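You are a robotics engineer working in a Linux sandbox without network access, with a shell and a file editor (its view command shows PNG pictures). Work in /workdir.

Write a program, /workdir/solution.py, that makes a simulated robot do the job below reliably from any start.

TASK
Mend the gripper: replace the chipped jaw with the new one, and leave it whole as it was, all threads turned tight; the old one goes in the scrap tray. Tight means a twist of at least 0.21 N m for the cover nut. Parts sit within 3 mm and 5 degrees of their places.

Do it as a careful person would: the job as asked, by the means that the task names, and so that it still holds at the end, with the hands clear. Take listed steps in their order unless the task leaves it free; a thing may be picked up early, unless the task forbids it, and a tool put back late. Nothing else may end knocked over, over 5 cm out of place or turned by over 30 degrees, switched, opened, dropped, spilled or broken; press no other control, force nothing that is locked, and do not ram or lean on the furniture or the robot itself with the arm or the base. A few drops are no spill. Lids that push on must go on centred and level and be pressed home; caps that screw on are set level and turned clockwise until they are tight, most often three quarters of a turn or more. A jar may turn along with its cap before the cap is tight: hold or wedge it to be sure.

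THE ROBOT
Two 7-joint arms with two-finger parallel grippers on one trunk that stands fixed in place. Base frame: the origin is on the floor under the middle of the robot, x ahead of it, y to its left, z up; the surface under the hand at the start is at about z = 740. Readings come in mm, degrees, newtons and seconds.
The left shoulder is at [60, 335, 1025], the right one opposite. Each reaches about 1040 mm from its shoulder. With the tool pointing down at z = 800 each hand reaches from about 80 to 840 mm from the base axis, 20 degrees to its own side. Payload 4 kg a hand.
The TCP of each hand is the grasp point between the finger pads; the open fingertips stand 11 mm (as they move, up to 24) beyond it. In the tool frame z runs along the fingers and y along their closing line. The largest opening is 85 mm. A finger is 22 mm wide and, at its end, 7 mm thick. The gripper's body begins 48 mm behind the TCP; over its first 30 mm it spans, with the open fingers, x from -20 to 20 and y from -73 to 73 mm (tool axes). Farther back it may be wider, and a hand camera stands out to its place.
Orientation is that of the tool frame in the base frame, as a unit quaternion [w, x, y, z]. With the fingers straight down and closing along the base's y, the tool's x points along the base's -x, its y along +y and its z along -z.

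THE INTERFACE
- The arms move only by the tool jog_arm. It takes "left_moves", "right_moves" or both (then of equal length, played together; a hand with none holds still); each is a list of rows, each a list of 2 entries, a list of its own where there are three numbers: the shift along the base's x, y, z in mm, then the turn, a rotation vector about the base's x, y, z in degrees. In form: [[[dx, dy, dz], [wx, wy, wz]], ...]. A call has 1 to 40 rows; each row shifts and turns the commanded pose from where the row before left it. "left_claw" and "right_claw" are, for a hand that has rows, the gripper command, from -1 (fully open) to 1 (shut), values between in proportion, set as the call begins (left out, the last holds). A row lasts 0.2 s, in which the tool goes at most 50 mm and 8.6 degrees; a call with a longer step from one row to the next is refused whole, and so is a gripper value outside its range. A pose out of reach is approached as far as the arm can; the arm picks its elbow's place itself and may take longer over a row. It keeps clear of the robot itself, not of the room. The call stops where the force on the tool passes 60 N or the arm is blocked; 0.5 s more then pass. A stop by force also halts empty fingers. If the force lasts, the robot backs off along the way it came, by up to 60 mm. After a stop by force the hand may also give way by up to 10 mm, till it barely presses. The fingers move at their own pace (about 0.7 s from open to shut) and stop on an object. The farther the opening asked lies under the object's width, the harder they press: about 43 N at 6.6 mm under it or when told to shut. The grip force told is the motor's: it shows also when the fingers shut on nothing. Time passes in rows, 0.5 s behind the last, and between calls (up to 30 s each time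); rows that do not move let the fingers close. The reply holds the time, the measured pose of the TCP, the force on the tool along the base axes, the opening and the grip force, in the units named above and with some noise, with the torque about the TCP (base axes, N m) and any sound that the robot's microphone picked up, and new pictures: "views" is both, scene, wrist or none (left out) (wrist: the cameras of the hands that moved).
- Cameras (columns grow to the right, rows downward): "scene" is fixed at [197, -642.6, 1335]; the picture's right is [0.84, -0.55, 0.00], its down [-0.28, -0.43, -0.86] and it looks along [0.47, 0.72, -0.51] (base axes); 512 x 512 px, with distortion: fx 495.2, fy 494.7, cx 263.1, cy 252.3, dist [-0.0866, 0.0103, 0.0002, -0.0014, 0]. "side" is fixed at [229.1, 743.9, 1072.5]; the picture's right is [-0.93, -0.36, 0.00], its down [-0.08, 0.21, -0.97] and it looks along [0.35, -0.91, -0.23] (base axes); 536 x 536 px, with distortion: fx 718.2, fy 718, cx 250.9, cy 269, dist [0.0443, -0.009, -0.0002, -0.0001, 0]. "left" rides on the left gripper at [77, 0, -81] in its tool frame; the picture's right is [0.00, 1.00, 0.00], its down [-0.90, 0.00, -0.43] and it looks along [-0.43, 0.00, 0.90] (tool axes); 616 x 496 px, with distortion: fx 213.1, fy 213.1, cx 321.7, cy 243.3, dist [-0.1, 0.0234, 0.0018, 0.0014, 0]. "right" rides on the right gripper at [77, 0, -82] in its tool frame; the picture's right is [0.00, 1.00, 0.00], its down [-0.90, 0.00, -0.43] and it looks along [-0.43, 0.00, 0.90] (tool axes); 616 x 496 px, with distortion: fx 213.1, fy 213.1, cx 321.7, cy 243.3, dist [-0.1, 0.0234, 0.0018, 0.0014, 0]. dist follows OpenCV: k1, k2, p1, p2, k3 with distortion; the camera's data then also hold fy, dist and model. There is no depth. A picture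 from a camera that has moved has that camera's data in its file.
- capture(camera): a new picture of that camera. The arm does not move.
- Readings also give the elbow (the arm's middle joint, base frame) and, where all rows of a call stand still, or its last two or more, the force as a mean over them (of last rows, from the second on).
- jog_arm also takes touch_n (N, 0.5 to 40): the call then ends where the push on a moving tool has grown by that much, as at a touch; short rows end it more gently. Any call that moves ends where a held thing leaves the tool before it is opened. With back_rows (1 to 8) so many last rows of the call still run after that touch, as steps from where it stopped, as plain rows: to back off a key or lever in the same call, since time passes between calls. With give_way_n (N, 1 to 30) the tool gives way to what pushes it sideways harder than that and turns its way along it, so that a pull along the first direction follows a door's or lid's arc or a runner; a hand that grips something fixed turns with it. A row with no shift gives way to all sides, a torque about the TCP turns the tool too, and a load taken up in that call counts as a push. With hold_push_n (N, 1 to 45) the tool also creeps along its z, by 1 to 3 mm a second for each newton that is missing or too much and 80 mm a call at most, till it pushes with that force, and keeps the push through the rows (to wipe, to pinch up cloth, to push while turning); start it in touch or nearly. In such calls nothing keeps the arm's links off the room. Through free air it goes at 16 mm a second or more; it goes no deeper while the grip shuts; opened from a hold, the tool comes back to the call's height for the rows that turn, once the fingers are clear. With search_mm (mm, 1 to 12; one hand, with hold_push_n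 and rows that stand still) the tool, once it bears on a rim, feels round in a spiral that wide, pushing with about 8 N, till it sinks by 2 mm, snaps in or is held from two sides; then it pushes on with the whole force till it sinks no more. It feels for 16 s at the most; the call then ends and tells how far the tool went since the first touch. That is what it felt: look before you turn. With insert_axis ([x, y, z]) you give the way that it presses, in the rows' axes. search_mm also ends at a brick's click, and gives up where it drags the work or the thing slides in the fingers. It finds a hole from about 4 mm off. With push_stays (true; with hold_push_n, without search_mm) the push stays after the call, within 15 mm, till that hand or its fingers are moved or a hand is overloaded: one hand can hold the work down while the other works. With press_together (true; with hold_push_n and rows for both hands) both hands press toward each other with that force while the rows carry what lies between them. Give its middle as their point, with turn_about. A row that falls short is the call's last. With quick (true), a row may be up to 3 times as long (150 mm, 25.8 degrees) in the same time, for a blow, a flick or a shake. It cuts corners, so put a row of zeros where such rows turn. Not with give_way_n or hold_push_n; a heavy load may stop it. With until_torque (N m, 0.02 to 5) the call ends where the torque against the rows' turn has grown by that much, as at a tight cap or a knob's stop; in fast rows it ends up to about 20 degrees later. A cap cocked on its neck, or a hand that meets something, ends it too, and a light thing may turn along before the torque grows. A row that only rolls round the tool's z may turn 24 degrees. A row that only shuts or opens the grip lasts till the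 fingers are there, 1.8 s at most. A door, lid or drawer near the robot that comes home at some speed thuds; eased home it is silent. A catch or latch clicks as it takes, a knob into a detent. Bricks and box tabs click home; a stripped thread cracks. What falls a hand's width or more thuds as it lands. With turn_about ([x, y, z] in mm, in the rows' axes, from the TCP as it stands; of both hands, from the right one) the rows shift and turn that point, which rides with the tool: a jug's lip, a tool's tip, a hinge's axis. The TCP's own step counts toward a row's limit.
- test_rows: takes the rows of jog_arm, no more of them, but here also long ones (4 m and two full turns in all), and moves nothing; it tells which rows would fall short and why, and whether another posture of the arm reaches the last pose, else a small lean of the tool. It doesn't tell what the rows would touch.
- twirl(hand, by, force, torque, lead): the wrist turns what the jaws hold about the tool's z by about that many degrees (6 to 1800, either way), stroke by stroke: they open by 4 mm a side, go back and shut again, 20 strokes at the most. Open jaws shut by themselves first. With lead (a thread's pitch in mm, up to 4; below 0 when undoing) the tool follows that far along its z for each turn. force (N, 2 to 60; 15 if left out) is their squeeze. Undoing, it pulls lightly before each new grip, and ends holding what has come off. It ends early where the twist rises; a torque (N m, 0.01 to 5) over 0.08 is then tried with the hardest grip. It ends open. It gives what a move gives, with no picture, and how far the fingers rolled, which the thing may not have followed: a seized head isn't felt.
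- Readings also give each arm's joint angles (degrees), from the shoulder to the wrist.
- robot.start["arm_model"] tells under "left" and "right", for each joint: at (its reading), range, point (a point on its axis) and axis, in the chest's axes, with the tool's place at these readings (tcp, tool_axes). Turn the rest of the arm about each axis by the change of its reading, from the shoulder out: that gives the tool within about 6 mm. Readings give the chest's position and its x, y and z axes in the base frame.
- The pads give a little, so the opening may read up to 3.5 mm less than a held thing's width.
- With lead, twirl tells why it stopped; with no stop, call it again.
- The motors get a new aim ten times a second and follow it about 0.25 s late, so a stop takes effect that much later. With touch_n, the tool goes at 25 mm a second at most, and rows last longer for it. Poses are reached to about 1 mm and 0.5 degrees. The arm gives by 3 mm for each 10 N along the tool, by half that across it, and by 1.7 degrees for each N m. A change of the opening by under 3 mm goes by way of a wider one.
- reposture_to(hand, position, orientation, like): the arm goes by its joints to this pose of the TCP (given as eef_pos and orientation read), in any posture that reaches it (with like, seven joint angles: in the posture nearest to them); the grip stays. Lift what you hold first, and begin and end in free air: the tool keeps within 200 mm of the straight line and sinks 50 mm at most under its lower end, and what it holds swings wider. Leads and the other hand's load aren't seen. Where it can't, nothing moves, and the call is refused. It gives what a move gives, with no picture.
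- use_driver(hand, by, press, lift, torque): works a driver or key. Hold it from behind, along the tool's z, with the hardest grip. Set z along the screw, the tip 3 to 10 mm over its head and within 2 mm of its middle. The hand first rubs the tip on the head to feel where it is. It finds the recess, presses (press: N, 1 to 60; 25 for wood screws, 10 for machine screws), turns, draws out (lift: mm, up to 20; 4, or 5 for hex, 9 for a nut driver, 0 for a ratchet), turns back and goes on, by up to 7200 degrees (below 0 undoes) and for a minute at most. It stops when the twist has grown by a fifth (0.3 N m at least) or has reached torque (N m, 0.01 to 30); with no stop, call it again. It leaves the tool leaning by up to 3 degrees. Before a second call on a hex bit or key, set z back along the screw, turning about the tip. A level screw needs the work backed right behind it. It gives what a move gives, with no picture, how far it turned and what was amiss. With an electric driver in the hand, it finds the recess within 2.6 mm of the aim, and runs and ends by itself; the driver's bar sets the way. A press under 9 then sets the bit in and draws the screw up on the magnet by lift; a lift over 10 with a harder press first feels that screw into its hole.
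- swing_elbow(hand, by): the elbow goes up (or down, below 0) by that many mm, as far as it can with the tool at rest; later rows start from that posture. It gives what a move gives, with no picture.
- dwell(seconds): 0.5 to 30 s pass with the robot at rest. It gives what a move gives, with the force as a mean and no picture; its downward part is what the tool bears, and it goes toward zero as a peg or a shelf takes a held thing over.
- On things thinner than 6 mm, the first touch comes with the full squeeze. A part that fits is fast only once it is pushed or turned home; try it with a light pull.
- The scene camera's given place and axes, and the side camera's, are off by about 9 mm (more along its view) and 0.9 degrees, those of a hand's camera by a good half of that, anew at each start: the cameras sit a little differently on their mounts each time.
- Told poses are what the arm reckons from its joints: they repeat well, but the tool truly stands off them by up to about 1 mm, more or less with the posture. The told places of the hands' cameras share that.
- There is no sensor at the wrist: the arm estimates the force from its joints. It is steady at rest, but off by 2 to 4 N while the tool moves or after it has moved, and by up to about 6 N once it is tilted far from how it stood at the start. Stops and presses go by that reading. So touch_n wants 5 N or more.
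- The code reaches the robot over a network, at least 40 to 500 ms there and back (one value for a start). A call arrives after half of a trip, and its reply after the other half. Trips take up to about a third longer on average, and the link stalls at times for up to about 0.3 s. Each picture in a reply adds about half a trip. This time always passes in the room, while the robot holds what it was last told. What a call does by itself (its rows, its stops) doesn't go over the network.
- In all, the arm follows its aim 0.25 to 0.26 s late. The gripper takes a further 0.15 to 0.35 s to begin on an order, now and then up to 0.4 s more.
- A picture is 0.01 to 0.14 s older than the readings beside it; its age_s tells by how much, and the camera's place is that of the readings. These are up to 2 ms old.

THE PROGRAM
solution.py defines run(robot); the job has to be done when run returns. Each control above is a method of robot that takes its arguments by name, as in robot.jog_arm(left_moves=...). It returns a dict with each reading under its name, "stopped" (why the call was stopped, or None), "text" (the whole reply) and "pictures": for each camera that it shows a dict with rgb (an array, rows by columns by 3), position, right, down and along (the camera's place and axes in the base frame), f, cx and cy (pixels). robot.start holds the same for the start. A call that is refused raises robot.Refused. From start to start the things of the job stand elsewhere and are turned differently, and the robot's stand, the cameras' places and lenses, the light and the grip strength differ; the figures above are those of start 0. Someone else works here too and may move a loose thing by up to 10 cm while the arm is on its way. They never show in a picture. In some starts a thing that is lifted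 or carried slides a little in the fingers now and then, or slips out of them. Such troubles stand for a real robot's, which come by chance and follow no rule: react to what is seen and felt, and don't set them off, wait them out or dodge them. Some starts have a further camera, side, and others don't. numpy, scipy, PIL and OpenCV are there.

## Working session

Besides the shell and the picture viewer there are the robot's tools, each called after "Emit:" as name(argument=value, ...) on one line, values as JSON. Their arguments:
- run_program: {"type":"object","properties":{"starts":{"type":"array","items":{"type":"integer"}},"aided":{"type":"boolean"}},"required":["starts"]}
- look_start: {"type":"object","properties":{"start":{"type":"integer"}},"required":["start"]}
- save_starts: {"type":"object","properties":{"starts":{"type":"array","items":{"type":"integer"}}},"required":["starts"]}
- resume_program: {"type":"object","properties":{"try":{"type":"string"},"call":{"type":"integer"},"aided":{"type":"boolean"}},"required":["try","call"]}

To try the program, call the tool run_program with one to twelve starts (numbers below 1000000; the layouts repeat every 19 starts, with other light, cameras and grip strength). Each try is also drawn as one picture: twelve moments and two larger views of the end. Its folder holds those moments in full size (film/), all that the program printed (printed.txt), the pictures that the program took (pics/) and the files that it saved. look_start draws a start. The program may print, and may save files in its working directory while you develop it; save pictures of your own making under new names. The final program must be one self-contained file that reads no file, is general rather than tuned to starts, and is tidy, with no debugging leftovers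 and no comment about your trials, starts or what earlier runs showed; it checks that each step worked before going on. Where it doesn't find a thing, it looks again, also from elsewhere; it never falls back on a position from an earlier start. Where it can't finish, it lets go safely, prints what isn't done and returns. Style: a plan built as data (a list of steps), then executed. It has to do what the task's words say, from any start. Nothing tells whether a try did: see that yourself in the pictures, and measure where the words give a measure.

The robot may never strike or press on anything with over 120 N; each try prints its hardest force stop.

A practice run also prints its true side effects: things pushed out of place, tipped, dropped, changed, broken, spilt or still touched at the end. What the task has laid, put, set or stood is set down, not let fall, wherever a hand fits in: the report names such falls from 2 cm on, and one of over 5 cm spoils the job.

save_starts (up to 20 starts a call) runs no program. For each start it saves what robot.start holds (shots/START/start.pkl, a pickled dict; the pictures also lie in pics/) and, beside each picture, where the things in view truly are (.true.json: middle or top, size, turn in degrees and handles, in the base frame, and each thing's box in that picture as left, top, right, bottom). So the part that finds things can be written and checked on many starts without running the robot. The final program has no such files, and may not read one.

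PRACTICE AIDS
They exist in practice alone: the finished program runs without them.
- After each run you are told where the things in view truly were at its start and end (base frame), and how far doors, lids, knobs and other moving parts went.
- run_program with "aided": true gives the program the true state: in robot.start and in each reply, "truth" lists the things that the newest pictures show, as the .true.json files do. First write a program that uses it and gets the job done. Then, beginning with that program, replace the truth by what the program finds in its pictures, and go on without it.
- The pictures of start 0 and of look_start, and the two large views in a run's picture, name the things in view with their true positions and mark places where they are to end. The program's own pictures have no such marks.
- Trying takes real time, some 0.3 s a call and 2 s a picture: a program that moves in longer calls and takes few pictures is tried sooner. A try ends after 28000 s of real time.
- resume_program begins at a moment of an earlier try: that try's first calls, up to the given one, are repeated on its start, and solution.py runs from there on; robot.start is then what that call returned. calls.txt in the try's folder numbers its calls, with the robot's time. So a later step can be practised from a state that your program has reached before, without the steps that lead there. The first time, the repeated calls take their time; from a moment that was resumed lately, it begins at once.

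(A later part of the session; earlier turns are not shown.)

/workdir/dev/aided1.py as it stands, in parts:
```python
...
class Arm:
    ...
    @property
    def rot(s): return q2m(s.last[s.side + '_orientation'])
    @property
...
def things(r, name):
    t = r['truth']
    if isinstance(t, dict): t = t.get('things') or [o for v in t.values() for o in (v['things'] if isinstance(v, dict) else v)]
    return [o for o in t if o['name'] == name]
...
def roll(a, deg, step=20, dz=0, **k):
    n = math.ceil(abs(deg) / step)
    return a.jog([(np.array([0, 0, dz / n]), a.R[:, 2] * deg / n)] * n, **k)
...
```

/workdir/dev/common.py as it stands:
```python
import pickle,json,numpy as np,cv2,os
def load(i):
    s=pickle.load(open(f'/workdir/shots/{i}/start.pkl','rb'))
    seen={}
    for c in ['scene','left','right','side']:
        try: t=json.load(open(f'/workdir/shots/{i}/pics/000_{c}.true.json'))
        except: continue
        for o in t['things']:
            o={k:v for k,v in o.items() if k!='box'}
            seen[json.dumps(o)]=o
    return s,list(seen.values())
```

Emit:
run_program(starts=[0,1,3,5,7,8,12,17], aided=true)

```text
start 0: the program ran to its end; ended at 310 s after 167 calls; force stops 0; side effects: none; picture: runs/008_start0/film.png
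truly, at the start (base frame, mm): gripper jaw middle [590.0, -65.0, 829.0], turned 90.0 degrees; new jaw middle [728.0, -86.0, 777.0], turned 87.0 degrees; gripper cover middle [590.0, -100.0, 824.0], turned -90.0 degrees; cover nut middle [546.0, -100.0, 830.0], turned -90.0 degrees; cover nut middle [634.0, -100.0, 830.0], turned -90.0 degrees; chipped jaw middle [590.0, -135.0, 829.0], turned -90.0 degrees; scrap top [610.0, 200.0, 744.0], turned -90.0 degrees; scrap tray middle [610.0, 200.0, 757.0], turned -90.0 degrees
truly, at the end (base frame, mm): gripper jaw middle [590.0, -65.0, 829.0], turned 90.0 degrees; new jaw middle [728.0, -86.0, 777.0], turned 87.0 degrees; drive wedge middle [590.0, -100.0, 802.0], turned -90.0 degrees; gripper cover middle [590.0, -100.0, 824.0], turned -90.0 degrees; cover nut middle [440.0, -71.0, 750.0], turned 66.0 degrees; cover nut middle [530.0, -240.0, 750.0], turned 53.0 degrees; chipped jaw middle [590.0, -135.0, 829.0], turned -90.0 degrees; scrap top [610.0, 200.0, 744.0], turned -90.0 degrees; leaflet middle [883.0, -132.0, 873.0], turned -93.0 degrees; scrap tray middle [610.0, 200.0, 757.0], turned -90.0 degrees
LOST cover lift

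start 1: the program ran to its end; ended at 794 s after 414 calls; force stops 0; side effects: none; picture: runs/008_start1/film.png
truly, at the start (base frame, mm): gripper jaw middle [590.0, -65.0, 829.0], turned 90.0 degrees; new jaw middle [468.0, -182.0, 777.0], turned 83.0 degrees; gripper cover middle [590.0, -100.0, 824.0], turned -90.0 degrees; cover nut middle [546.0, -100.0, 830.0], turned -90.0 degrees; cover nut middle [634.0, -100.0, 830.0], turned -90.0 degrees; chipped jaw middle [590.0, -135.0, 829.0], turned -90.0 degrees; scrap top [610.0, 200.0, 744.0], turned -90.0 degrees; scrap tray middle [610.0, 200.0, 757.0], turned -90.0 degrees
truly, at the end (base frame, mm): gripper jaw middle [590.0, -64.0, 829.0], turned 90.0 degrees; new jaw middle [590.0, -136.0, 829.0], turned -90.0 degrees; drive wedge middle [590.0, -100.0, 802.0], turned -90.0 degrees; gripper cover middle [590.0, -100.0, 824.0], turned -90.0 degrees; cover nut middle [546.0, -100.0, 830.0], turned 30.0 degrees; cover nut middle [634.0, -100.0, 830.0], turned 28.0 degrees; chipped jaw middle [603.0, 185.0, 781.0], turned -135.0 degrees; scrap top [610.0, 200.0, 744.0], turned -90.0 degrees; leaflet middle [864.0, -1.0, 873.0], turned -76.0 degrees; scrap tray middle [610.0, 200.0, 757.0], turned -90.0 degrees

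start 3: the program ran to its end; ended at 294 s after 153 calls; force stops 0; side effects: none; picture: runs/008_start3/film.png
truly, at the start (base frame, mm): gripper jaw middle [590.0, -15.0, 829.0], turned 90.0 degrees; new jaw middle [621.0, -222.0, 777.0], turned 33.0 degrees; gripper cover middle [590.0, -50.0, 824.0], turned -90.0 degrees; cover nut middle [546.0, -50.0, 830.0], turned -90.0 degrees; cover nut middle [634.0, -50.0, 830.0], turned -90.0 degrees; chipped jaw middle [590.0, -85.0, 829.0], turned -90.0 degrees; scrap top [610.0, 250.0, 744.0], turned -90.0 degrees; scrap tray middle [610.0, 250.0, 757.0], turned -90.0 degrees
truly, at the end (base frame, mm): gripper jaw middle [590.0, -15.0, 829.0], turned 90.0 degrees; new jaw middle [621.0, -222.0, 777.0], turned 33.0 degrees; drive wedge middle [590.0, -50.0, 802.0], turned -90.0 degrees; gripper cover middle [590.0, -50.0, 824.0], turned -90.0 degrees; cover nut middle [441.0, -21.0, 750.0], turned 62.0 degrees; cover nut middle [538.0, -163.0, 750.0], turned 25.0 degrees; chipped jaw middle [590.0, -85.0, 829.0], turned -90.0 degrees; scrap top [610.0, 250.0, 744.0], turned -90.0 degrees; leaflet middle [866.0, -38.0, 873.0], turned -87.0 degrees
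LOST nut carry

start 5: the program ran to its end; ended at 925 s after 413 calls; force stops 0; side effects: none; picture: runs/008_start5/film.png
truly, at the start (base frame, mm): gripper jaw middle [690.0, -165.0, 829.0], turned 90.0 degrees; new jaw middle [585.0, -99.0, 777.0], turned 7.0 degrees; gripper cover middle [690.0, -200.0, 824.0], turned -90.0 degrees; cover nut middle [646.0, -200.0, 830.0], turned -90.0 degrees; cover nut middle [734.0, -200.0, 830.0], turned -90.0 degrees; chipped jaw middle [690.0, -235.0, 829.0], turned -90.0 degrees; scrap top [710.0, 100.0, 744.0], turned -90.0 degrees; scrap tray middle [710.0, 100.0, 757.0], turned -90.0 degrees
truly, at the end (base frame, mm): gripper jaw middle [690.0, -165.0, 829.0], turned 90.0 degrees; new jaw middle [690.0, -235.0, 829.0], turned -90.0 degrees; drive wedge middle [690.0, -200.0, 802.0], turned -90.0 degrees; gripper cover middle [691.0, -201.0, 824.0], turned -90.0 degrees; cover nut middle [646.0, -200.0, 830.0], turned 29.0 degrees; cover nut middle [734.0, -200.0, 830.0], turned 25.0 degrees; chipped jaw middle [702.0, 85.0, 781.0], turned -135.0 degrees; scrap top [710.0, 100.0, 744.0], turned -90.0 degrees; leaflet middle [901.0, -241.0, 873.0], turned -99.0 degrees; scrap tray middle [710.0, 100.0, 757.0], turned -90.0 degrees

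start 7: the program ran to its end; ended at 793 s after 407 calls; force stops 0; side effects: none; picture: runs/008_start7/film.png
truly, at the start (base frame, mm): gripper jaw middle [590.0, -165.0, 829.0], turned 90.0 degrees; new jaw middle [379.0, -314.0, 777.0], turned 108.0 degrees; gripper cover middle [590.0, -200.0, 824.0], turned -90.0 degrees; cover nut middle [546.0, -200.0, 830.0], turned -90.0 degrees; cover nut middle [634.0, -200.0, 830.0], turned -90.0 degrees; chipped jaw middle [590.0, -235.0, 829.0], turned -90.0 degrees; scrap top [610.0, 100.0, 744.0], turned -90.0 degrees; scrap tray middle [610.0, 100.0, 757.0], turned -90.0 degrees; leaflet middle [842.0, -122.0, 873.0], turned -85.0 degrees
truly, at the end (base frame, mm): gripper jaw middle [590.0, -164.0, 829.0], turned 90.0 degrees; new jaw middle [590.0, -236.0, 829.0], turned -90.0 degrees; drive wedge middle [590.0, -200.0, 802.0], turned -90.0 degrees; gripper cover middle [590.0, -200.0, 824.0], turned -91.0 degrees; cover nut middle [546.0, -200.0, 830.0], turned 31.0 degrees; cover nut middle [634.0, -200.0, 830.0], turned 164.0 degrees; chipped jaw middle [603.0, 85.0, 781.0], turned -135.0 degrees; scrap top [610.0, 100.0, 744.0], turned -90.0 degrees; leaflet middle [842.0, -122.0, 873.0], turned -85.0 degrees; scrap tray middle [610.0, 100.0, 757.0], turned -90.0 degrees

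start 8: the program ran to its end; ended at 735 s after 404 calls; force stops 0; side effects: none; picture: runs/008_start8/film.png
truly, at the start (base frame, mm): gripper jaw middle [590.0, -15.0, 829.0], turned 90.0 degrees; new jaw middle [410.0, -67.0, 777.0], turned -50.0 degrees; gripper cover middle [590.0, -50.0, 824.0], turned -90.0 degrees; cover nut middle [546.0, -50.0, 830.0], turned -90.0 degrees; cover nut middle [634.0, -50.0, 830.0], turned -90.0 degrees; chipped jaw middle [590.0, -85.0, 829.0], turned -90.0 degrees; scrap top [610.0, 250.0, 744.0], turned -90.0 degrees; scrap tray middle [610.0, 250.0, 757.0], turned -90.0 degrees
truly, at the end (base frame, mm): gripper jaw middle [590.0, -15.0, 829.0], turned 90.0 degrees; new jaw middle [590.0, -86.0, 829.0], turned -90.0 degrees; drive wedge middle [590.0, -50.0, 802.0], turned -90.0 degrees; gripper cover middle [590.0, -50.0, 824.0], turned -91.0 degrees; cover nut middle [546.0, -50.0, 830.0], turned 33.0 degrees; cover nut middle [634.0, -50.0, 830.0], turned 159.0 degrees; chipped jaw middle [600.0, 234.0, 781.0], turned -135.0 degrees; scrap top [610.0, 250.0, 744.0], turned -90.0 degrees; leaflet middle [857.0, -180.0, 873.0], turned -82.0 degrees; scrap tray middle [610.0, 250.0, 757.0], turned -90.0 degrees

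start 12: the program ran to its end; ended at 783 s after 414 calls; force stops 0; side effects: none; picture: runs/008_start12/film.png
truly, at the start (base frame, mm): gripper jaw middle [590.0, -65.0, 829.0], turned 90.0 degrees; new jaw middle [725.0, -26.0, 777.0], turned 96.0 degrees; drive wedge middle [590.0, -100.0, 802.0], turned -90.0 degrees; gripper cover middle [590.0, -100.0, 824.0], turned -90.0 degrees; cover nut middle [546.0, -100.0, 830.0], turned -90.0 degrees; cover nut middle [634.0, -100.0, 830.0], turned -90.0 degrees; chipped jaw middle [590.0, -135.0, 829.0], turned -90.0 degrees; scrap top [610.0, 200.0, 744.0], turned -90.0 degrees; scrap tray middle [610.0, 200.0, 757.0], turned -90.0 degrees
truly, at the end (base frame, mm): gripper jaw middle [590.0, -64.0, 829.0], turned 90.0 degrees; new jaw middle [590.0, -136.0, 829.0], turned -90.0 degrees; drive wedge middle [590.0, -100.0, 802.0], turned -89.0 degrees; gripper cover middle [590.0, -100.0, 824.0], turned -91.0 degrees; cover nut middle [546.0, -100.0, 830.0], turned 32.0 degrees; cover nut middle [634.0, -100.0, 830.0], turned 28.0 degrees; chipped jaw middle [602.0, 186.0, 781.0], turned -135.0 degrees; scrap top [610.0, 200.0, 744.0], turned -90.0 degrees; leaflet middle [902.0, -38.0, 873.0], turned -89.0 degrees; scrap tray middle [610.0, 200.0, 757.0], turned -90.0 degrees

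start 17: the program ran to its end; ended at 768 s after 418 calls; force stops 0; side effects: none; picture: runs/008_start17/film.png
truly, at the start (base frame, mm): gripper jaw middle [590.0, -15.0, 829.0], turned 90.0 degrees; new jaw middle [546.0, 93.0, 777.0], turned 50.0 degrees; drive wedge middle [590.0, -50.0, 802.0], turned -90.0 degrees; gripper cover middle [590.0, -50.0, 824.0], turned -90.0 degrees; cover nut middle [546.0, -50.0, 830.0], turned -90.0 degrees; cover nut middle [634.0, -50.0, 830.0], turned -90.0 degrees; chipped jaw middle [590.0, -85.0, 829.0], turned -90.0 degrees; scrap top [610.0, 250.0, 744.0], turned -90.0 degrees; scrap tray middle [610.0, 250.0, 757.0], turned -90.0 degrees; leaflet middle [864.0, -93.0, 873.0], turned -106.0 degrees
truly, at the end (base frame, mm): gripper jaw middle [590.0, -15.0, 829.0], turned 90.0 degrees; new jaw middle [590.0, -86.0, 829.0], turned -90.0 degrees; drive wedge middle [590.0, -50.0, 802.0], turned -89.0 degrees; gripper cover middle [589.0, -50.0, 824.0], turned -89.0 degrees; cover nut middle [546.0, -50.0, 830.0], turned 33.0 degrees; cover nut middle [634.0, -50.0, 830.0], turned 55.0 degrees; chipped jaw middle [601.0, 235.0, 781.0], turned -135.0 degrees; scrap top [610.0, 250.0, 744.0], turned -90.0 degrees; leaflet middle [864.0, -93.0, 873.0], turned -106.0 degrees; scrap tray middle [610.0, 250.0, 757.0], turned -90.0 degrees
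```

```bash
cd /workdir; cp solution.py dev/aided1.py; for r in $(ls -d runs/* | tail -8); do echo $r; grep -E 'SEARCH|EMPTY|SHORT|LOST|STOPPED.*(lift|carry|lower)' $r/log.txt | cut -c1-260; done
```

```text
runs/008_start0
SHORT ['left hand out of reach, approached as far as the arm can: row 10 (row 10: joint 6, 7 at its end (1 is at the shoulder); short by 14.0 mm and 2.0 degrees)']
STOPPED cover lift t 303.3 pos [ 590.2 -100.4  912.2] cmd [ 590.2 -100.4  912.2] F [0.1 0.5 1.7] T [-0.08, -0.01, 0.07] w 0.0 gf 34.7 stop stopped in row 6 (right hand): the held thing left the tool; the commanded pose is now the {}
EMPTY cover lift t 303.3 pos [ 590.2 -100.4  912.2] cmd [ 590.2 -100.4  912.2] F [0.1 0.5 1.7] T [-0.08, -0.01, 0.07] w 0.0 gf 34.7 stop stopped in row 6 (right hand): the held thing left the tool; the commanded pose is now the {}
LOST cover lift
runs/008_start1
SHORT ['left hand out of reach, approached as far as the arm can: row 9 (row 9: joint 6, 7 at its end (1 is at the shoulder); short by 14.0 mm and 2.0 degrees)']
SEARCH wedge t 444.5 pos [ 588.9 -103.1  837.7] cmd [ 588.9 -103.1  837.7] F [3.3 7.6 7. ] T [0.25, 0.38, -0.15] w 14.0 gf 35.0 stop None {'the right tool went since the first touch': [-1.2, -2.7, -0.2]}
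SHORT []
runs/008_start12
SHORT ['left hand out of reach, approached as far as the arm can: row 9 (row 9: joint 6, 7 at its end (1 is at the shoulder); short by 14.0 mm and 2.0 degrees)']
SHORT []
SEARCH cover t 459.0 pos [589.1 -99.5 848. ] cmd [589.1 -99.5 848. ] F [ 0.7 -1.3 -1.3] T [0.01, 0.1, 0.02] w 28.0 gf 39.9 stop stopped in row 3 (right hand): it sank and bears again, or is held from two sides; the com {'the right tool went since the first tou
runs/008_start17
SHORT ['left hand out of reach, approached as far as the arm can: row 8 (row 8: joint 6, 7 at its end (1 is at the shoulder); short by 14.0 mm and 2.0 degrees)']
SHORT []
SHORT []
SHORT []
SHORT []
SHORT []
SHORT []
SHORT []
SHORT []
SHORT []
SHORT []
SHORT []
SHORT []
runs/008_start3
SHORT ['left hand out of reach, approached as far as the arm can: row 7 (row 7: joint 6, 7 at its end (1 is at the shoulder); short by 13.0 mm and 2.0 degrees)']
EMPTY nut carry t 287.4 pos [ 519.4 -191.2  903.5] cmd [ 520. -190.  900.] F [ 1.5 -1.3  1.7] T [0.27, 0.41, 0.11] w 0.0 gf 33.4 stop None {'heard': 'thud'}
LOST nut carry
runs/008_start5
SHORT ['left hand out of reach, approached as far as the arm can: row 11 (row 11: joint 6, 7 at its end (1 is at the shoulder); short by 15.0 mm and 2.0 degrees)']
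runs/008_start7
SHORT ['left hand out of reach, approached as far as the arm can: row 12 (row 12: joint 6, 7 at its end (1 is at the shoulder); short by 14.0 mm and 1.0 degrees)']
SHORT ['right hand out of reach, approached as far as the arm can: row 5 (row 5: joint 6, 7 at its end (1 is at the shoulder); short by 1.0 mm and 6.0 degrees)']
SHORT ['right hand out of reach, approached as far as the arm can: row 1 (row 1: joint 6, 7 at its end (1 is at the shoulder); short by 1.0 mm and 7.0 degrees)']
SHORT ['right hand out of reach, approached as far as the arm can: row 1 (row 1: joint 6, 7 at its end (1 is at the shoulder); short by 0.0 mm and 8.0 degrees)']
runs/008_start8
SHORT ['left hand out of reach, approached as far as the arm can: row 8 (row 8: joint 6, 7 at its end (1 is at the shoulder); short by 13.0 mm and 2.0 degrees)']
```

```bash
cd /workdir; cat > dev/tight.py <<'E'
import sys,re
for r in sys.argv[1:]:
    L=open(r+'/log.txt').read().split('\n'); o=[]
    for l in L:
        t=l.split(' ')[0]
        if t in('in','step','twirl','pull','open'):
            m=re.search(r'F \[(.*)\] Tz (\S+) w (\S+) (.*)',l); F=m[1].split()
            o.append(f"{t[0]}{m[2]}"+(f"/z{F[2]}" if t in('pull','in') else '')+('' if m[4]=='None' else '!'+(m[4] if t=='twirl' else m[4][15:17])))
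        if l.startswith('LOOK nut_tight') or l.startswith('LOOK nut_done'):
            o.append(str(re.findall(r"'cover nut', \[\S+ \S+ (83\d).0\], (\S+)\.0",l)).replace("'","")+('\n' if 'done' in l else ''))
        if 'rolled' in l: o.append(re.search('rolled.*strokes: \d+',l)[0])
    print(r,' '.join(o))
E
python3 dev/tight.py runs/008_start{1,7,17} 2>/dev/null; grep -h -E '^(nut|cover|wedge|new|old) put' runs/008_start{1,12}/log.txt | awk '{print $1,$6,$7,$8,$9}' | tr '\n' ';'; grep -A1 SHORT runs/008_start17/log.txt | sed -n 4,14p | cut -c1-150
```

```text
runs/008_start1 p-0.01/z-2.4!3  p-0.08/z-2.3 p0.05/z-3.2!3  p0.03/z-1.2 i0.1/z0.6 i-0.04/z-1.2 i-0.1/z2. i0.06/z-1. i0.07/z-1. i0.02/z-1. i0.03/z-0.4 i0.03/z1.5 i0.02/z-0.5 i-0.14/z0.5!6  [(830, 39)] o-0.03 s0.0 s0.23 s0.32 s0.32 s0.47 [(830, 32)] o-0.08 t-0.01!the twist at the wrist rose to the torque asked for rolled: 2.0', 'strokes: 2 [(830, 30)]
 i0.05/z0.9 i0.04/z0.1 i0.0/z1.6 i0.02/z-1.6 i0.14/z-0.8 i0.06/z1.1 i0.06/z-0.8 i0.04/z0.8 i-0.03/z-1.3 i-0.07/z-1.6!6  [(830, 30), (830, 35)] o-0.02 s0.02 s-0.19 s0.24 s0.47 s0.43 [(830, 30), (830, 32)] o-0.03 t0.0!the twist at the wrist rose to the torque asked for rolled: 1.0', 'strokes: 2 [(830, 30), (830, 28)]

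runs/008_start7 p0.03/z0.6!3  p0.01/z-0.1 p-0.09/z0.4 i-0.01/z0.6 i-0.06/z1. i-0.01/z3.1 i0.06/z2.9 i0.02/z1.4 i0.13/z2.3 i0.05/z0. i-0.03/z1.2 i-0.08/z1.4 i0.0/z1.3!6  [(830, 45)] o0.0 s0.33 s0.38 s0.36 s0.45 s0.63 [(830, 32)] o0.13 t0.02!the twist at the wrist rose to the torque asked for rolled: 1.0', 'strokes: 2 [(830, 31)]
 i0.03/z3.7 i-0.02/z1.5 i0.08/z-0.2 i0.0/z3.8 i0.07/z-0.8 i0.12/z1. i0.02/z2.8 i0.0/z1.1 i0.1/z0.9 i-0.19/z1.5!7  [(830, 31), (830, 172)] o0.03 s0.34 s0.26 s0.19 s0.06 s0.18 [(830, 31), (830, 172)] o0.05 t-0.03!the twist at the wrist rose to the torque asked for rolled: 17.0', 'strokes: 2 [(830, 31), (830, 164)]

runs/008_start17 p0.01/z0.5!3  p-0.12/z-0.8 p-0.02/z-12.9 p-0.19/z-1.5 i0.07/z2.2 i0.16/z1.1 i-0.11/z3.3 i0.14/z2.1 i-0.07/z3.8 i-0.19/z2.2 i-0.05/z1.6 i-0.02/z1.8 i-0.01/z1.7 i-0.38/z0.6!7  [(830, 36)] o0.12 s-0.16 s-0.17 s0.45 s0.47 s0.39 [(830, 33)] o0.17 t-0.08!the twist at the wrist rose to the torque asked for rolled: 1.0', 'strokes: 2 [(830, 32)]
 i0.13/z1.9 i0.03/z0.2 i0.09/z0.8 i-0.05/z1. i0.09/z0.3 i-0.12/z3.3 i0.02/z0.4 i0.02/z1.7 i0.17/z3. i0.14/z2.8 i0.09/z0.9!11 [(830, 33), (830, 55)] o-0.13 s-0.05 s-0.04 s-0.04 s0.14 s-0.14 [(830, 33), (830, 55)] o-0.13 t-0.11!the grip shut on nothing rolled: 0.0', 'strokes: 0 [(830, 33), (830, 55)]

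nut [ 559.2 -250.9 769.;nut [510.4 30.3 769.2] cmd;cover [399.7 -29.5 772.5] cmd;wedge [400.1 -29.5 809.6] cmd;old [591.5 175.1 808.1] cmd;new [ 590.1 -143.3 856.5];wedge [ 590.1 -100.2 853.4];cover [ 589.2 -101.5 846.;nut [ 546.2 -100. 854.8];nut [ 633.9 -100.1 855.5];nut [440.4 -70.1 769.2] cmd;nut [ 531. -240.4 769.;cover [ 410.3 -189.9 773.;wedge [ 410.7 -189.6 808.5];old [591.3 174.7 807.6] cmd;new [ 589.5 -144.4 857.4];wedge [589.8 -99.5 838. ];cover [ 589.4 -100.4 849.3];nut [545.7 -98.9 855. ];nut [ 633.8 -101. 854.9];SHORT []
pull 271.7 [635.4 -50.9 855.4] j7 121.3 F [  5.   -0.9 -12.9] Tz -0.02 w 29.6 None
SHORT []
shut 279.9 [634.5 -49.7 854.8] j7 -71.3 F [ 4.3  0.3 -2.2] Tz 0.16 w 29.6 None
--
SHORT []
SHORT []
shut 717.5 [615.8 -32.5 846.1] j7 121.2 F [-24.7  12.8   2.4] Tz -0.48 w 0.0 None
SHORT []
in 722.9 [626.6 -27.  846.9] j7 -69.6 F [-3.1 25.5  3. ] Tz 0.17 w 0.0 None
SHORT []
```

```bash
cd /workdir; cat >> dev/common.py <<'E'
def log(run):
    f=open(f'/workdir/runs/{run}/log.pkl','rb'); o=[]
    while True:
        try: o.append(pickle.load(f))
        except Exception: return o
def pic(run,n,cam='right'):
    p=f'/workdir/runs/{run}/pics/{n:03d}_{cam}'
    d=json.load(open(p+'.json')); d['rgb']=cv2.imread(p+'.png')[:,:,::-1].copy(); return d
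E
cd dev; python3 -c "
from common import *
L=log('008_start17')
for n,tag,name,k,r in L:
    if (662<r['clock']<720 or 30<r['clock']<62) and name=='jog_arm':
        m=np.array(k['right_moves']).sum(0).round(1)
        print(n,r['clock'],m[0],m[1][2],r['right_eef_pos'],[round(j) for j in r['right_joint angles']],r['right_contact_force'])
"
```

```text
Traceback (most recent call last):
  File "<string>", line 5, in <module>
    if (662<r['clock']<720 or 30<r['clock']<62) and name=='jog_arm':
            ~^^^^^^^^^
KeyError: 'clock'
```

```bash
cd /workdir/dev; python3 -c "
from common import *
L=log('008_start17')
print([ (k,str(v)[:60]) for k,v in L[3][4].items()])
for n,tag,name,k,r in L:
    if name=='jog_arm' and (680<r['clock']<720 or 30<r['clock']<62) and 'right_moves' in k:
        m=np.array(k['right_moves']).sum(0).round(1)
        if abs(m).sum()>0: print(n,r['clock'],m[0],m[1][2],r['right_eef_pos'],[round(j) for j in r['right_joint angles']],r['right_contact_force'])
"
```

```text
[('stopped', 'None'), ('text', 'taken'), ('taken', ''), ('truth', "[{'name': 'gripper jaw', 'centre': [590.0, -15.0, 829.0], 's"), ('pictures', "['right']")]
23 32.8 [0. 0. 0.] -160.0 [545.4, -49.6, 848.2] [58, 54, 56, 80, -45, 70, -68] [1.2, 0.9, -0.8]
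26 38.5 [0. 0. 2.] 240.0 [547.4, -50.8, 848.0] [2, 61, -63, 76, 54, 75, 104] [4.2, 0.7, -6.3]
28 43.9 [0. 0. 0.] -240.0 [546.3, -50.1, 851.2] [59, 55, 59, 79, -48, 72, -67] [0.7, -0.5, -0.3]
29 44.6 [ 0.   0.  -1.3] -0.0 [546.1, -49.8, 849.8] [59, 55, 59, 79, -48, 72, -66] [1.1, 0.6, -0.8]
31 49.9 [0. 0. 2.] 240.0 [546.9, -50.8, 849.2] [2, 60, -63, 77, 54, 74, 104] [4.3, 0.5, -5.3]
33 55.3 [0. 0. 0.] -240.0 [546.0, -49.3, 851.4] [58, 54, 57, 79, -46, 71, -67] [1.4, 0.3, 0.3]
34 56.1 [ 0.   0.  -1.3] -0.0 [545.7, -49.7, 850.0] [58, 54, 57, 79, -46, 71, -67] [1.6, 0.8, 1.5]
36 61.4 [0. 0. 2.] 240.0 [547.7, -51.0, 849.7] [3, 58, -59, 76, 50, 72, 107] [4.3, -0.2, -8.0]
376 682.9 [ 0.   0.  -0.7] -240.0 [634.9, -51.0, 849.4] [46, 62, 54, 57, -46, 80, -73] [3.1, -1.6, 3.3]
378 686.9 [0. 0. 0.] 120.0 [634.3, -49.4, 849.2] [15, 58, -30, 54, 27, 73, 10] [0.8, 1.2, -0.6]
379 690.6 [0. 0. 0.] 120.0 [633.9, -49.7, 847.5] [8, 64, -51, 54, 45, 78, 122] [2.1, 0.2, -0.1]
381 695.8 [ 0.   0.  -0.7] -240.0 [635.0, -51.2, 848.1] [47, 63, 59, 57, -51, 82, -71] [5.2, -1.4, 0.4]
383 699.0 [0. 0. 0.] 120.0 [634.3, -49.7, 846.1] [16, 57, -24, 55, 22, 71, 13] [1.2, 0.7, -1.1]
384 702.8 [ 0.  0. -0.] 120.0 [634.3, -49.7, 846.9] [9, 62, -47, 55, 42, 77, 123] [2.4, -1.1, -0.2]
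386 708.6 [ 0.   0.  -0.7] -240.0 [635.0, -51.0, 847.2] [46, 62, 54, 57, -47, 80, -72] [3.0, -2.5, 1.7]
388 712.3 [0. 0. 0.] 120.0 [635.0, -49.6, 845.7] [15, 58, -29, 55, 26, 72, 11] [2.2, 0.5, -0.6]
389 716.0 [ 0.  0. -0.] 120.0 [614.1, -25.0, 846.4] [10, 64, -51, 55, 44, 78, 120] [-18.6, 22.7, 2.3]
```

```bash
cd /workdir
cd dev; python3 -c "
from common import *
from base import *
N={'nut':'cover nut','cover':'gripper cover','wedge':'drive wedge','old':'chipped jaw','new':'new jaw'}
for s in (0,1,3,5,7,8,12,17):
  L=log(f'008_start{s}'); o=[]
  for n,tag,name,k,r in L:
    if 'right_eef_pos' in r: p=np.array(r['right_eef_pos'])
    if 'heard' in r: o.append('HEARD '+r['heard'])
    if tag.endswith(('_held','_over')):
        t=min(things(r,N[tag.split('_')[0]]),key=lambda o:np.linalg.norm(o['centre']-p),default=None)
        if t: o.append((tag[:3]+':' if 'held' in tag else '')+','.join(str(int(round(v))) for v in t['centre']-p)+f\"/{t['tilt']}\")
    if tag=='lost': z=[(t['name'],t['tilt']) for t in r['truth'] if t.get('tilt')]
  print(s,' '.join(o))
  if s==3: print(z)
"; grep -E 'wedge' ../runs/008_start1/log.txt | grep -E '^LOOK wedge|^wedge' | sed -E "s/\[\(.*\('drive wedge', ([^)]*)\).*/\1/" | cut -c1-110 | tail -9
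```

```text
0 nut:0,0,-19/3 0,0,-18/3 nut:0,0,-22/1 0,0,-22/1
1 nut:0,-1,-19/2 0,-2,-19/2 nut:0,0,-19/2 0,0,-19/2 cov:0,1,-20/0 0,0,-21/0 wed:0,0,-35/0 0,0,-36/0 old:0,15,-28/0 10,11,-27/0 new:-1,-10,-27/1 0,9,-27/0 wed:0,1,-36/0 0,0,-35/0 cov:1,1,-22/0 0,2,-22/0 nut:0,-1,-19/0 0,0,-19/0 nut:0,0,-20/0 0,1,-19/0
3 nut:0,0,-19/2 0,0,-18/2 nut:2,0,-22/0 HEARD thud
[]
5 nut:0,0,-20/4 0,0,-18/4 nut:0,0,-23/3 0,1,-21/3 cov:0,-1,-21/0 0,0,-20/0 wed:0,-1,-36/1 0,0,-36/0 old:-1,14,-28/0 10,10,-28/0 new:-10,-2,-28/0 0,10,-29/1 wed:0,-1,-36/0 0,0,-35/0 cov:0,0,-22/0 0,0,-22/0 nut:0,1,-20/0 1,1,-19/0 nut:0,-1,-20/0 0,-2,-19/0
7 nut:2,0,-21/0 0,-2,-20/0 nut:0,-1,-21/1 0,0,-21/1 cov:0,1,-21/0 0,1,-21/0 wed:0,1,-36/0 0,0,-36/0 old:0,15,-28/0 11,10,-27/0 new:4,-10,-28/0 -1,9,-28/0 wed:0,0,-35/0 0,-1,-35/0 cov:0,1,-21/0 0,0,-21/0 nut:-1,0,-20/0 0,-1,-19/0 nut:0,1,-20/0 0,0,-20/0
8 nut:-2,0,-19/2 -1,2,-19/2 nut:0,0,-20/3 -2,1,-20/2 cov:-1,1,-21/0 -2,1,-20/0 wed:0,0,-35/1 -1,1,-34/1 old:-1,15,-27/1 9,10,-28/0 new:-6,7,-28/1 -1,10,-28/1 wed:-1,0,-36/0 -1,0,-36/0 cov:0,-1,-21/0 -1,-1,-21/0 nut:-1,0,-20/0 -1,0,-20/0 nut:0,0,-19/0 -1,1,-19/0
12 nut:0,0,-19/0 0,1,-19/0 nut:0,0,-18/0 0,1,-18/0 cov:0,0,-21/0 0,0,-21/0 wed:1,0,-35/0 0,0,-35/0 old:0,16,-26/0 11,11,-27/0 new:1,-10,-28/1 0,10,-28/0 wed:1,0,-36/0 1,0,-36/0 cov:1,-1,-21/0 0,0,-21/0 nut:0,-1,-18/0 0,-2,-19/0 nut:0,1,-19/0 0,1,-18/0
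17 nut:-2,1,-18/0 0,3,-18/0 nut:0,0,-18/4 -1,0,-17/4 cov:-1,1,-20/0 0,1,-20/0 wed:-1,1,-36/0 -1,0,-36/0 old:0,14,-27/0 9,9,-28/0 new:-6,-6,-28/0 -1,10,-28/0 wed:-1,0,-36/0 0,0,-36/0 cov:-1,-1,-20/0 0,-1,-21/0 nut:0,0,-20/0 -1,0,-19/0 nut:-1,0,-20/0 -1,1,-20/0
wedge put t 341.7 pos [400.1 -29.5 809.6] cmd [400.1 -29.5 809.6] F [ 1.3 -0.4  0.9] T [-0.05, 0.33, 0.03] w 1
LOOK wedge_put 184 [400.3 -29.7 869.6] [400.0, -29.0, 774.0], -90.0, 0
LOOK wedge_pre2 229 [399.8 -30.8 869.5] [400.0, -29.0, 774.0], -90.0, 0
wedge at t 413.7 pos [399.6 -30.  809.5] cmd [400. -29. 810.] F [ 3.  -0.5  0.2] T [0.11, 0.57, 0.14] w 29.5 g
wedge grip t 415.1 pos [399.6 -30.  809.8] cmd [400. -29. 810.] F [2.7 0.  0.3] T [0.04, 0.49, 0.12] w 14.0 gf
LOOK wedge_held 234 [399.6 -30.3 940. ] [400.0, -29.0, 904.0], -90.0, 0
LOOK wedge_over 237 [ 589.4 -101.   879.4] [589.0, -101.0, 844.0], -90.0, 0
wedge put t 426.3 pos [ 590.1 -100.2  853.4] cmd [ 590.1 -100.2  853.4] F [ 1.3 -0.5 -2.7] T [0.01, 0.31, 0.0]
LOOK wedge_put 243 [ 587.6 -109.9  891.1] [590.0, -100.0, 802.0], -90.0, 0
```

```bash
mkdir -p /workdir/src && cd /workdir && cat > src/10_geometry.py <<'E'
"""Mend the wedge gripper: open it, swap the chipped jaw, close it and tighten its nuts.

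Lengths are mm, angles degrees, and poses 4 x 4 matrices in the robot's base frame.
The parts are found by fitting their shapes to the edges in the hand camera's pictures.
"""
import itertools
import math
from collections import namedtuple

import cv2
import numpy as np
from scipy.spatial import ConvexHull
from scipy.spatial.transform import Rotation

UP = np.array([0.0, 0.0, 1.0])
ZERO = np.zeros(3)


class Setback(Exception):
    """A step did not work this time; it may be tried again."""


# ---------------------------------------------------------------- poses

def shift(x=0.0, y=0.0, z=0.0):
    pose = np.eye(4)
    pose[:3, 3] = x, y, z
    return pose


def turn(x=0.0, y=0.0, z=0.0):
    pose = np.eye(4)
    pose[:3, :3] = cv2.Rodrigues(np.radians([x, y, z]))[0]
    return pose


def inverse(pose):
    return np.linalg.inv(pose)


def apply(pose, points):
    return np.asarray(points, float) @ pose[:3, :3].T + pose[:3, 3]


def placed(pose, position):
    pose = pose.copy()
    pose[:3, 3] = position
    return pose


def at_height(pose, z):
    return placed(pose, (pose[0, 3], pose[1, 3], z))


def turn_between(start, end):
    return Rotation.from_matrix(end[:3, :3] @ start[:3, :3].T).as_rotvec(degrees=True)


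def gap(a, b):
    """Distance and angle between two poses."""
    return np.linalg.norm(a[:3, 3] - b[:3, 3]), np.linalg.norm(turn_between(a, b))


def heading(pose):
    return math.degrees(math.atan2(pose[1, 0], pose[0, 0]))


def lean(axis):
    """Angle between a direction and straight up."""
    return math.degrees(math.acos(np.clip(axis[2], -1, 1)))


def normalised(vectors):
    return vectors / np.maximum(np.linalg.norm(vectors, axis=-1, keepdims=True), 1e-9)


# ---------------------------------------------------------------- shapes

def circle(radius, x=0.0, y=0.0, sides=24):
    angles = np.arange(sides) * 2 * math.pi / sides
    return [(x + radius * math.cos(a), y + radius * math.sin(a)) for a in angles]


def rectangle(x0, x1, y0, y1):
    return [(x0, y0), (x1, y0), (x1, y1), (x0, y1)]


def octagon(x, y, x_flat, y_flat):
    half = [(x, -x_flat), (x, x_flat), (y_flat, y), (-y_flat, y)]
    return half + [(-a, -b) for a, b in half]


def upright(outline, z0, z1):
    return [(x, y, z) for x, y in outline for z in (z0, z1)]


def across(profile, half_width):
    return [(x, y, z) for x, z in profile for y in (-half_width, half_width)]


def along_line(a, b, spacing):
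    count = max(1, round(np.linalg.norm(b - a) / spacing))
    return a + np.outer((np.arange(count) + 0.5) / count, b - a)


class Solid:
    """The convex hull of some corners, in one paint."""

    def __init__(self, corners, paint=None):
        self.corners = np.array(corners, float)
        self.paint = paint
        self.hull = ConvexHull(self.corners)
        self.planes = np.unique(self.hull.equations.round(5) + 0.0, axis=0)

    def distance(self, points):
        """A lower bound of the points' distance from the solid, negative inside."""
        return (points @ self.planes[:, :3].T + self.planes[:, 3]).max(-1)

    def hides(self, points, eye):
        """Which of the lines from the points to the eye pass through the solid."""
        height = points @ self.planes[:, :3].T + self.planes[:, 3] + 0.3
        rate = (eye - points) @ self.planes[:, :3].T + 1e-9
        crossing = -height / rate
        enter = np.where(rate < 0, crossing, 0).max(1, initial=0)
        return enter < np.where(rate > 0, crossing, 1).min(1, initial=1)

    def edges(self):
        """Each edge's ends and the normals of its two faces."""
        normals = self.hull.equations[:, :3]
        for i, neighbours in enumerate(self.hull.neighbors):
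            for k, j in enumerate(neighbours):
                if j > i and normals[i] @ normals[j] < 0.9999:
                    a, b = self.corners[np.delete(self.hull.simplices[i], k)]
                    yield a, b, normals[i], normals[j]


class Shape:
    """Solids, plus the outlines of holes in their upper faces, as points along the edges."""

    def __init__(self, solids, holes=(), spacing=2.5, round_=False):
        self.solids = solids
        self.round = round_
        self.corners = np.vstack([s.corners for s in solids])
        self.middle = (self.corners.min(0) + self.corners.max(0)) / 2
        self.radius = np.linalg.norm(self.corners - self.middle, axis=1).max()
        lines = [edge for solid in solids for edge in solid.edges()]
        for outline, z in holes:
            ring = np.array([(x, y, z) for x, y in outline])
            lines += [(a, b, UP, ZERO) for a, b in zip(ring, np.roll(ring, 1, 0))]
        rows = np.array([(point, normalised(b - a), m, n)
                         for a, b, m, n in lines for point in along_line(a, b, spacing)])
        self.points, self.tangents, self.normals = rows[:, 0], rows[:, 1], rows[:, 2:]
        self.sharp = (rows[:, 2] * rows[:, 3]).sum(1) < 0.7

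    def distance(self, points):
        return np.min([solid.distance(points) for solid in self.solids], 0)

    def hides(self, points, eye):
        return np.any([solid.hides(points, eye) for solid in self.solids], 0)

    def visible(self, pose, eye, others=()):
        """Indices of the edge points in view, past the other (shape, pose) pairs."""
        own_eye = apply(inverse(pose), eye)
        facing = np.einsum('nkj,nj->nk', self.normals, normalised(own_eye - self.points))
        outline = (facing[:, 0] > 0) != (facing[:, 1] > 0)
        index = np.flatnonzero(outline | (self.sharp & (facing.min(1) > 0.15)))
        index = index[~self.hides(self.points[index], own_eye)]
        for shape, where in others:
            back = inverse(where)
            index = index[~shape.hides(apply(back @ pose, self.points[index]), apply(back, eye))]
        return index


E
cat > src/30_vision.py <<'E'
# ---------------------------------------------------------------- pictures

class View:
    """A picture with its camera, and the hand's pose and opening when it was taken."""

    def __init__(self, picture, mount_error=None, tool=None, opening=None):
        self.told = np.eye(4)
        axes = np.array([picture[k] for k in ('right', 'down', 'along')], float).T
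        self.told[:3, :3] = Rotation.from_matrix(axes).as_matrix()
        self.told[:3, 3] = picture['position']
        self.pose = self.told if mount_error is None else self.told @ mount_error
        self.focal = np.array([picture['f'], picture.get('fy', picture['f'])], float)
        self.centre = np.array([picture['cx'], picture['cy']], float)
        self.lens = np.array(picture.get('dist', np.zeros(5)), float)
        self.rgb = cv2.GaussianBlur(np.asarray(picture['rgb'], np.float32), (0, 0), 0.6)
        self.size = np.array(self.rgb.shape[1::-1])
        self.tool = tool
        self.hand = [] if tool is None else [(hand_shape(opening), tool)]

    @property
    def eye(self):
        return self.pose[:3, 3]

    def project(self, points):
        local = (points - self.eye) @ self.pose[:3, :3]
        x, y = np.moveaxis(np.clip(local[..., :2] / np.maximum(local[..., 2:], 1), -3, 3), -1, 0)
        k1, k2, p1, p2, k3 = self.lens
        r2 = x * x + y * y
        radial = 1 + r2 * (k1 + r2 * (k2 + r2 * k3))
        bent = np.stack([x * radial + 2 * p1 * x * y + p2 * (r2 + 2 * x * x),
                         y * radial + 2 * p2 * x * y + p1 * (r2 + 2 * y * y)], -1)
        return bent * self.focal + self.centre

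    def rays(self, pixels):
        flat = (np.reshape(pixels, (-1, 1, 2)) - self.centre) / self.focal
        flat = cv2.undistortPoints(flat, np.eye(3), self.lens)[:, 0]
        return normalised(np.c_[flat, np.ones(len(flat))] @ self.pose[:3, :3].T)

    def on_level(self, pixels, z):
        rays = self.rays(pixels)
        return self.eye + rays * (z - self.eye[2]) / np.minimum(rays[:, 2:], -1e-3)

    def inside(self, pixels, border=4):
        return ((pixels > border) & (pixels < self.size - 1 - border)).all(-1)

    def outline(self, shape, pose, others=()):
        """The visible edge points of a shape, their pixels and the edges' normals there."""
        index = shape.visible(pose, self.eye, [*others, *self.hand])
        points = apply(pose, shape.points[index])
        pixels = self.project(points)
        run = self.project(points + shape.tangents[index] @ pose[:3, :3].T) - pixels
        scale = self.focal[0] / np.linalg.norm(points - self.eye, axis=1)
        keep = self.inside(pixels) & (np.linalg.norm(run, axis=1) > 0.25 * scale)
        return points[keep], pixels[keep], normalised(run[keep, ::-1] * (1, -1))

    def edge_offsets(self, pixels, normals, reach):
        """How far along each normal the likeliest edge lies, and how clear it is (0 to 1)."""
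        steps = np.arange(-reach - 1, reach + 1.01, 0.5)
        spots = pixels[:, None] + steps[:, None] * normals[:, None]
        aside = normals[:, None, ::-1] * (1, -1)
        profile = sum(cv2.remap(self.rgb, (spots + k * aside).astype(np.float32), None,
                                cv2.INTER_CUBIC, borderMode=cv2.BORDER_REPLICATE)
                      for k in (-1, 0, 1)) / 3
        slope = np.linalg.norm(profile[:, 2:] - profile[:, :-2], axis=2)
        before, here, after = slope[:, :-2], slope[:, 1:-1], slope[:, 2:]
        steps = steps[2:-2]
        faint = 3 + 0.07 * profile[:, 2:-2].mean(2)
        clear = here ** 2 / (here ** 2 + faint ** 2) * (here >= before) * (here > after)
        best = np.arange(len(pixels)), (clear * np.exp(-(steps / reach) ** 2)).argmax(1)
        bend = np.minimum(before[best] - 2 * here[best] + after[best], -1e-6)
        fine = np.clip(0.25 * (before[best] - after[best]) / bend, -0.25, 0.25)
        return steps[best[1]] + fine, clear[best]


def nudged(pose, motion, pivot):
    """The pose after a small motion (shift, then turn about the pivot), in base axes."""
    return shift(*(pivot + motion[:3])) @ turn(*motion[3:]) @ shift(*-pivot) @ pose


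def edge_equations(view, shape, pose, others, reach, pivot):
    """Weighted linear equations in the small motion that lays a shape on the picture's edges."""
    points, pixels, normals = view.outline(shape, pose, others)
    if not len(points):
        return np.zeros((0, 6)), np.zeros(0)
    offsets, clear = view.edge_offsets(pixels, normals, reach)
    rates = np.stack([((view.project(points + 0.1 * axis) - pixels) * normals).sum(1) / 0.1
                      for axis in np.eye(3)], 1)
    rates = np.c_[rates, np.radians(np.cross(points - pivot, rates))]
    weight = clear / (1 + (offsets / (0.45 * reach)) ** 2)
    return rates * weight[:, None], offsets * weight


ANY_MOTION = np.eye(6)
LEVEL_MOTION = np.eye(6)[[0, 1, 5]]


def fit_pose(views, shape, pose, others=(), motions=ANY_MOTION, reaches=(5, 4, 3, 2, 2, 1.5, 1.5)):
    """Refine a pose on the edges in the views, along the given motions only."""
    for reach in reaches:
        pivot = apply(pose, shape.middle)
        rates, offsets = map(np.concatenate, zip(*[
            edge_equations(view, shape, pose, others, reach, pivot) for view in views]))
        rates = rates @ motions.T
        step = np.linalg.solve(rates.T @ rates + 0.1 * np.eye(len(motions)), rates.T @ offsets)
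        pose = nudged(pose, 1.2 * step @ motions, pivot)
    return pose


def edge_match(views, shape, pose, others=()):
    """The share of the shape's visible edge points that lie on edges in the views."""
    hits = [np.zeros(5)]
    for view in views:
        _, pixels, normals = view.outline(shape, pose, others)
        if len(pixels):
            offsets, clear = view.edge_offsets(pixels, normals, 2)
            hits.append(clear * np.exp(-offsets ** 2))
    return np.concatenate(hits).mean()


E
cat > src/20_parts.py <<'E'
# The gripper's frame lies on the bench under its middle, x toward the chipped jaw.
# Each part's frame lies at the middle of its underside.
DECK = 72.0
STUD_Y = 44.0
BODY_OUTLINE = octagon(74, 58, 20, 14)
HOUSING = Shape(
    [Solid(upright(octagon(88, 68, 60, 80), 0, 8)),
     Solid(upright(BODY_OUTLINE, 8, DECK)),
     Solid(upright(circle(2.8, y=STUD_Y, sides=12), DECK, 88), 'steel'),
     Solid(upright(circle(2.8, y=-STUD_Y, sides=12), DECK, 88), 'steel')],
    [(rectangle(-63, 63, -12.8, 12.8), DECK)], spacing=4)
COVER = Shape(
    [Solid(upright(BODY_OUTLINE, 0, 8), 'blue'), Solid(upright(circle(14), 8, 24), 'blue')],
    [(rectangle(32, 62, -12, 12), 8), (rectangle(-62, -32, -12, 12), 8), (circle(7.8), 24),
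     (circle(3.6, y=STUD_Y, sides=10), 8), (circle(3.6, y=-STUD_Y, sides=10), 8)], spacing=4)
NUT = Shape(
    [Solid(upright(circle(8), 0, 10), 'brass'), Solid(upright(circle(14.8, sides=36), 10, 20), 'brass')],
    [(circle(3.6, sides=12), 20)], round_=True)
WEDGE = Shape(
    [Solid(upright(circle(6), 0, 18), 'steel'),
     Solid(across([(-8, 18), (8, 18), (19.5, 38), (-19.5, 38)], 12), 'brass'),
     Solid(upright(circle(7), 38, 56), 'steel')])
JAW_FOOT = Solid(across([(-27, 0), (27, 0), (27, 20), (-15.5, 20)], 12), 'steel')
JAW_FINGER = Solid(across([(2, 20), (22, 20), (22, 52), (16, 74), (2, 74)], 10), 'steel')
JAW = Shape([JAW_FOOT, JAW_FINGER, Solid(across(rectangle(-2, 2, 42, 74), 10), 'orange')])
CHIPPED_JAW = Shape([JAW_FOOT, JAW_FINGER, Solid(across(rectangle(-2, 2, 42, 58), 10), 'orange')])


def fingertip(opening):
    """How far the fingertips stand beyond the TCP."""
    return math.sqrt(57 ** 2 - (opening / 2 - 6) ** 2) - 32.8


@functools.cache
def hand_of_width(opening):
    tip, y = fingertip(opening), opening / 2
    solids = [Solid(upright(rectangle(-20, 20, -38, 38), -80, -48)),
              Solid(upright(circle(48, sides=12), -310, -95)),
              Solid(upright(rectangle(-65, 0, -20, 20), -140, -90))]
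    for side in (-1, 1):
        links = [(11, y, tip - 38), (11, y + 7, tip - 30), (14, y + 27, tip - 41),
                 (20, y + 31, tip - 52), (20, y + 1, tip - 44), (20, 66, -85), (20, 10, -85)]
        solids += [Solid(upright(rectangle(-11, 11, side * y, side * (y + 7.5)), tip - 38, tip)),
                   Solid([(s * a, side * b, c) for a, b, c in links for s in (-1, 1)])]
    return Shape(solids, spacing=6)


def hand_shape(opening):
    return hand_of_width(round(opening))


E
sed -i 's/^import itertools/import functools\nimport itertools/' src/10_geometry.py
cat > dev/lib.py <<'E'
import glob,sys
from common import *
for _f in sorted(glob.glob('/workdir/src/*.py')): exec(compile(open(_f).read(),_f,'exec'))
def toolpose(r,side='right'):
    q=r[side+'_orientation']; T=np.eye(4); T[:3,:3]=Rotation.from_quat([*q[1:],q[0]]).as_matrix(); T[:3,3]=r[side+'_eef_pos']; return T
def frames(run):
    """(n, tag, picture, tool, opening, truth) of each hand picture of a logged run"""
    L=log(run); mount=inverse(toolpose(L[0][4]))@View(pic(run,0)).told
    for n,tag,name,k,r in L:
        if 'right_grip_width' in r: w=r['right_grip_width']
        if n and 'right' in r['pictures']:
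            p=pic(run,n); yield n,tag,p,View(p).told@inverse(mount),w,r.get('truth')
def draw(view,items,scale=3,box=None,text=''):
    im=cv2.resize(view.rgb[:,:,::-1].clip(0,255).astype(np.uint8),None,fx=scale,fy=scale,interpolation=cv2.INTER_CUBIC)
    for i,(s,T) in enumerate(items):
        _,px,_=view.outline(s,T,items[:i]+items[i+1:])
        for p in (px+.5)*scale-.5: cv2.circle(im,(int(round(p[0])),int(round(p[1]))),1,(255,0,255),-1)
    if box is not None: im=im[int(box[1]*scale):int(box[3]*scale),int(box[0]*scale):int(box[2]*scale)].copy()
    cv2.putText(im,text,(4,14),0,.5,(0,255,255),1)
    return im
def sheet(ims,cols,out):
    h=max(i.shape[0] for i in ims);w=max(i.shape[1] for i in ims)
    W=np.zeros((h*((len(ims)+cols-1)//cols),w*cols,3),np.uint8)
    for k,i in enumerate(ims): W[k//cols*h:k//cols*h+i.shape[0],k%cols*w:k%cols*w+i.shape[1]]=i
    cv2.imwrite('/workdir/my/'+out,W)
def tru(t,name): return [o for o in t if o['name']==name]
np.set_printoptions(precision=2,suppress=True,linewidth=170)
E
cat > dev/t1.py <<'E'
from lib import *
def load_pk(f):
    d=pickle.load(open(f,'rb')); T=np.eye(4); T[:3,:3]=d['rot']; T[:3,3]=d['pos']; return View(d['pic'],None,T,d['w'])
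U=shift(590,-50,740)@turn(z=-90)
openu=[(HOUSING,U),(JAW,U@turn(z=180)@shift(35,0,52)),(CHIPPED_JAW,U@shift(35,0,52)),(WEDGE,U@shift(z=34))]
full=openu+[(COVER,U@shift(z=72)),(NUT,U@shift(0,44,80)),(NUT,U@shift(0,-44,80))]
def fitcam(v,items):
    for reach in (12,10,8,6,5,4,3,3,2,2,2,1.5,1.5):
        piv=items[0][1][:3,3]
        A,b=map(np.concatenate,zip(*[edge_equations(v,s,T,items[:i]+items[i+1:],reach,piv) for i,(s,T) in enumerate(items)]))
        st=np.linalg.solve(A.T@A+.1*np.eye(6),A.T@b); v.pose=nudged(v.pose,-st*1.2,piv)
    E=inverse(v.told)@v.pose; return E
if __name__=='__main__':
  ims=[]
  for f,it in [('003_start13/g0',full),('003_start13/g3',full),('005_start13/g0',openu),('005_start13/g7',openu)]:
    v=load_pk(f'../runs/{f}.pkl'); E=fitcam(v,it); print(E[:3,3],turn_between(np.eye(4),E)); ims.append(draw(v,it,4,(210,150,430,340)))
  for f in ['j0','j1']:
    v=load_pk(f'../runs/003_start13/{f}.pkl'); it=[(JAW,shift(489,-208,740)@turn(z=10))]; v.pose=v.told@E; E2=fitcam(v,it); print(E2[:3,3],turn_between(np.eye(4),E2)); ims.append(draw(v,it,5,(230,170,406,322)))
  sheet(ims,2,'a.png')
E
cd dev && time python3 t1.py
```

```text
[-0.98  1.11 -5.41] [ 0.34 -0.15  0.1 ]
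[-0.67 -0.99  2.64] [-0.31 -0.05  0.08]
[-2.75  6.17 -1.99] [ 1.99  0.58 -0.38]
[-1.49  0.18  2.71] [-0.02  0.25  0.27]
[ 4.31 -0.14 -5.68] [-0.44 -2.07  0.49]
[-13.25   2.01   0.18] [ 0.68  5.46 -0.26]
real	0m1.107s
user	0m1.211s
sys	0m0.088s
```

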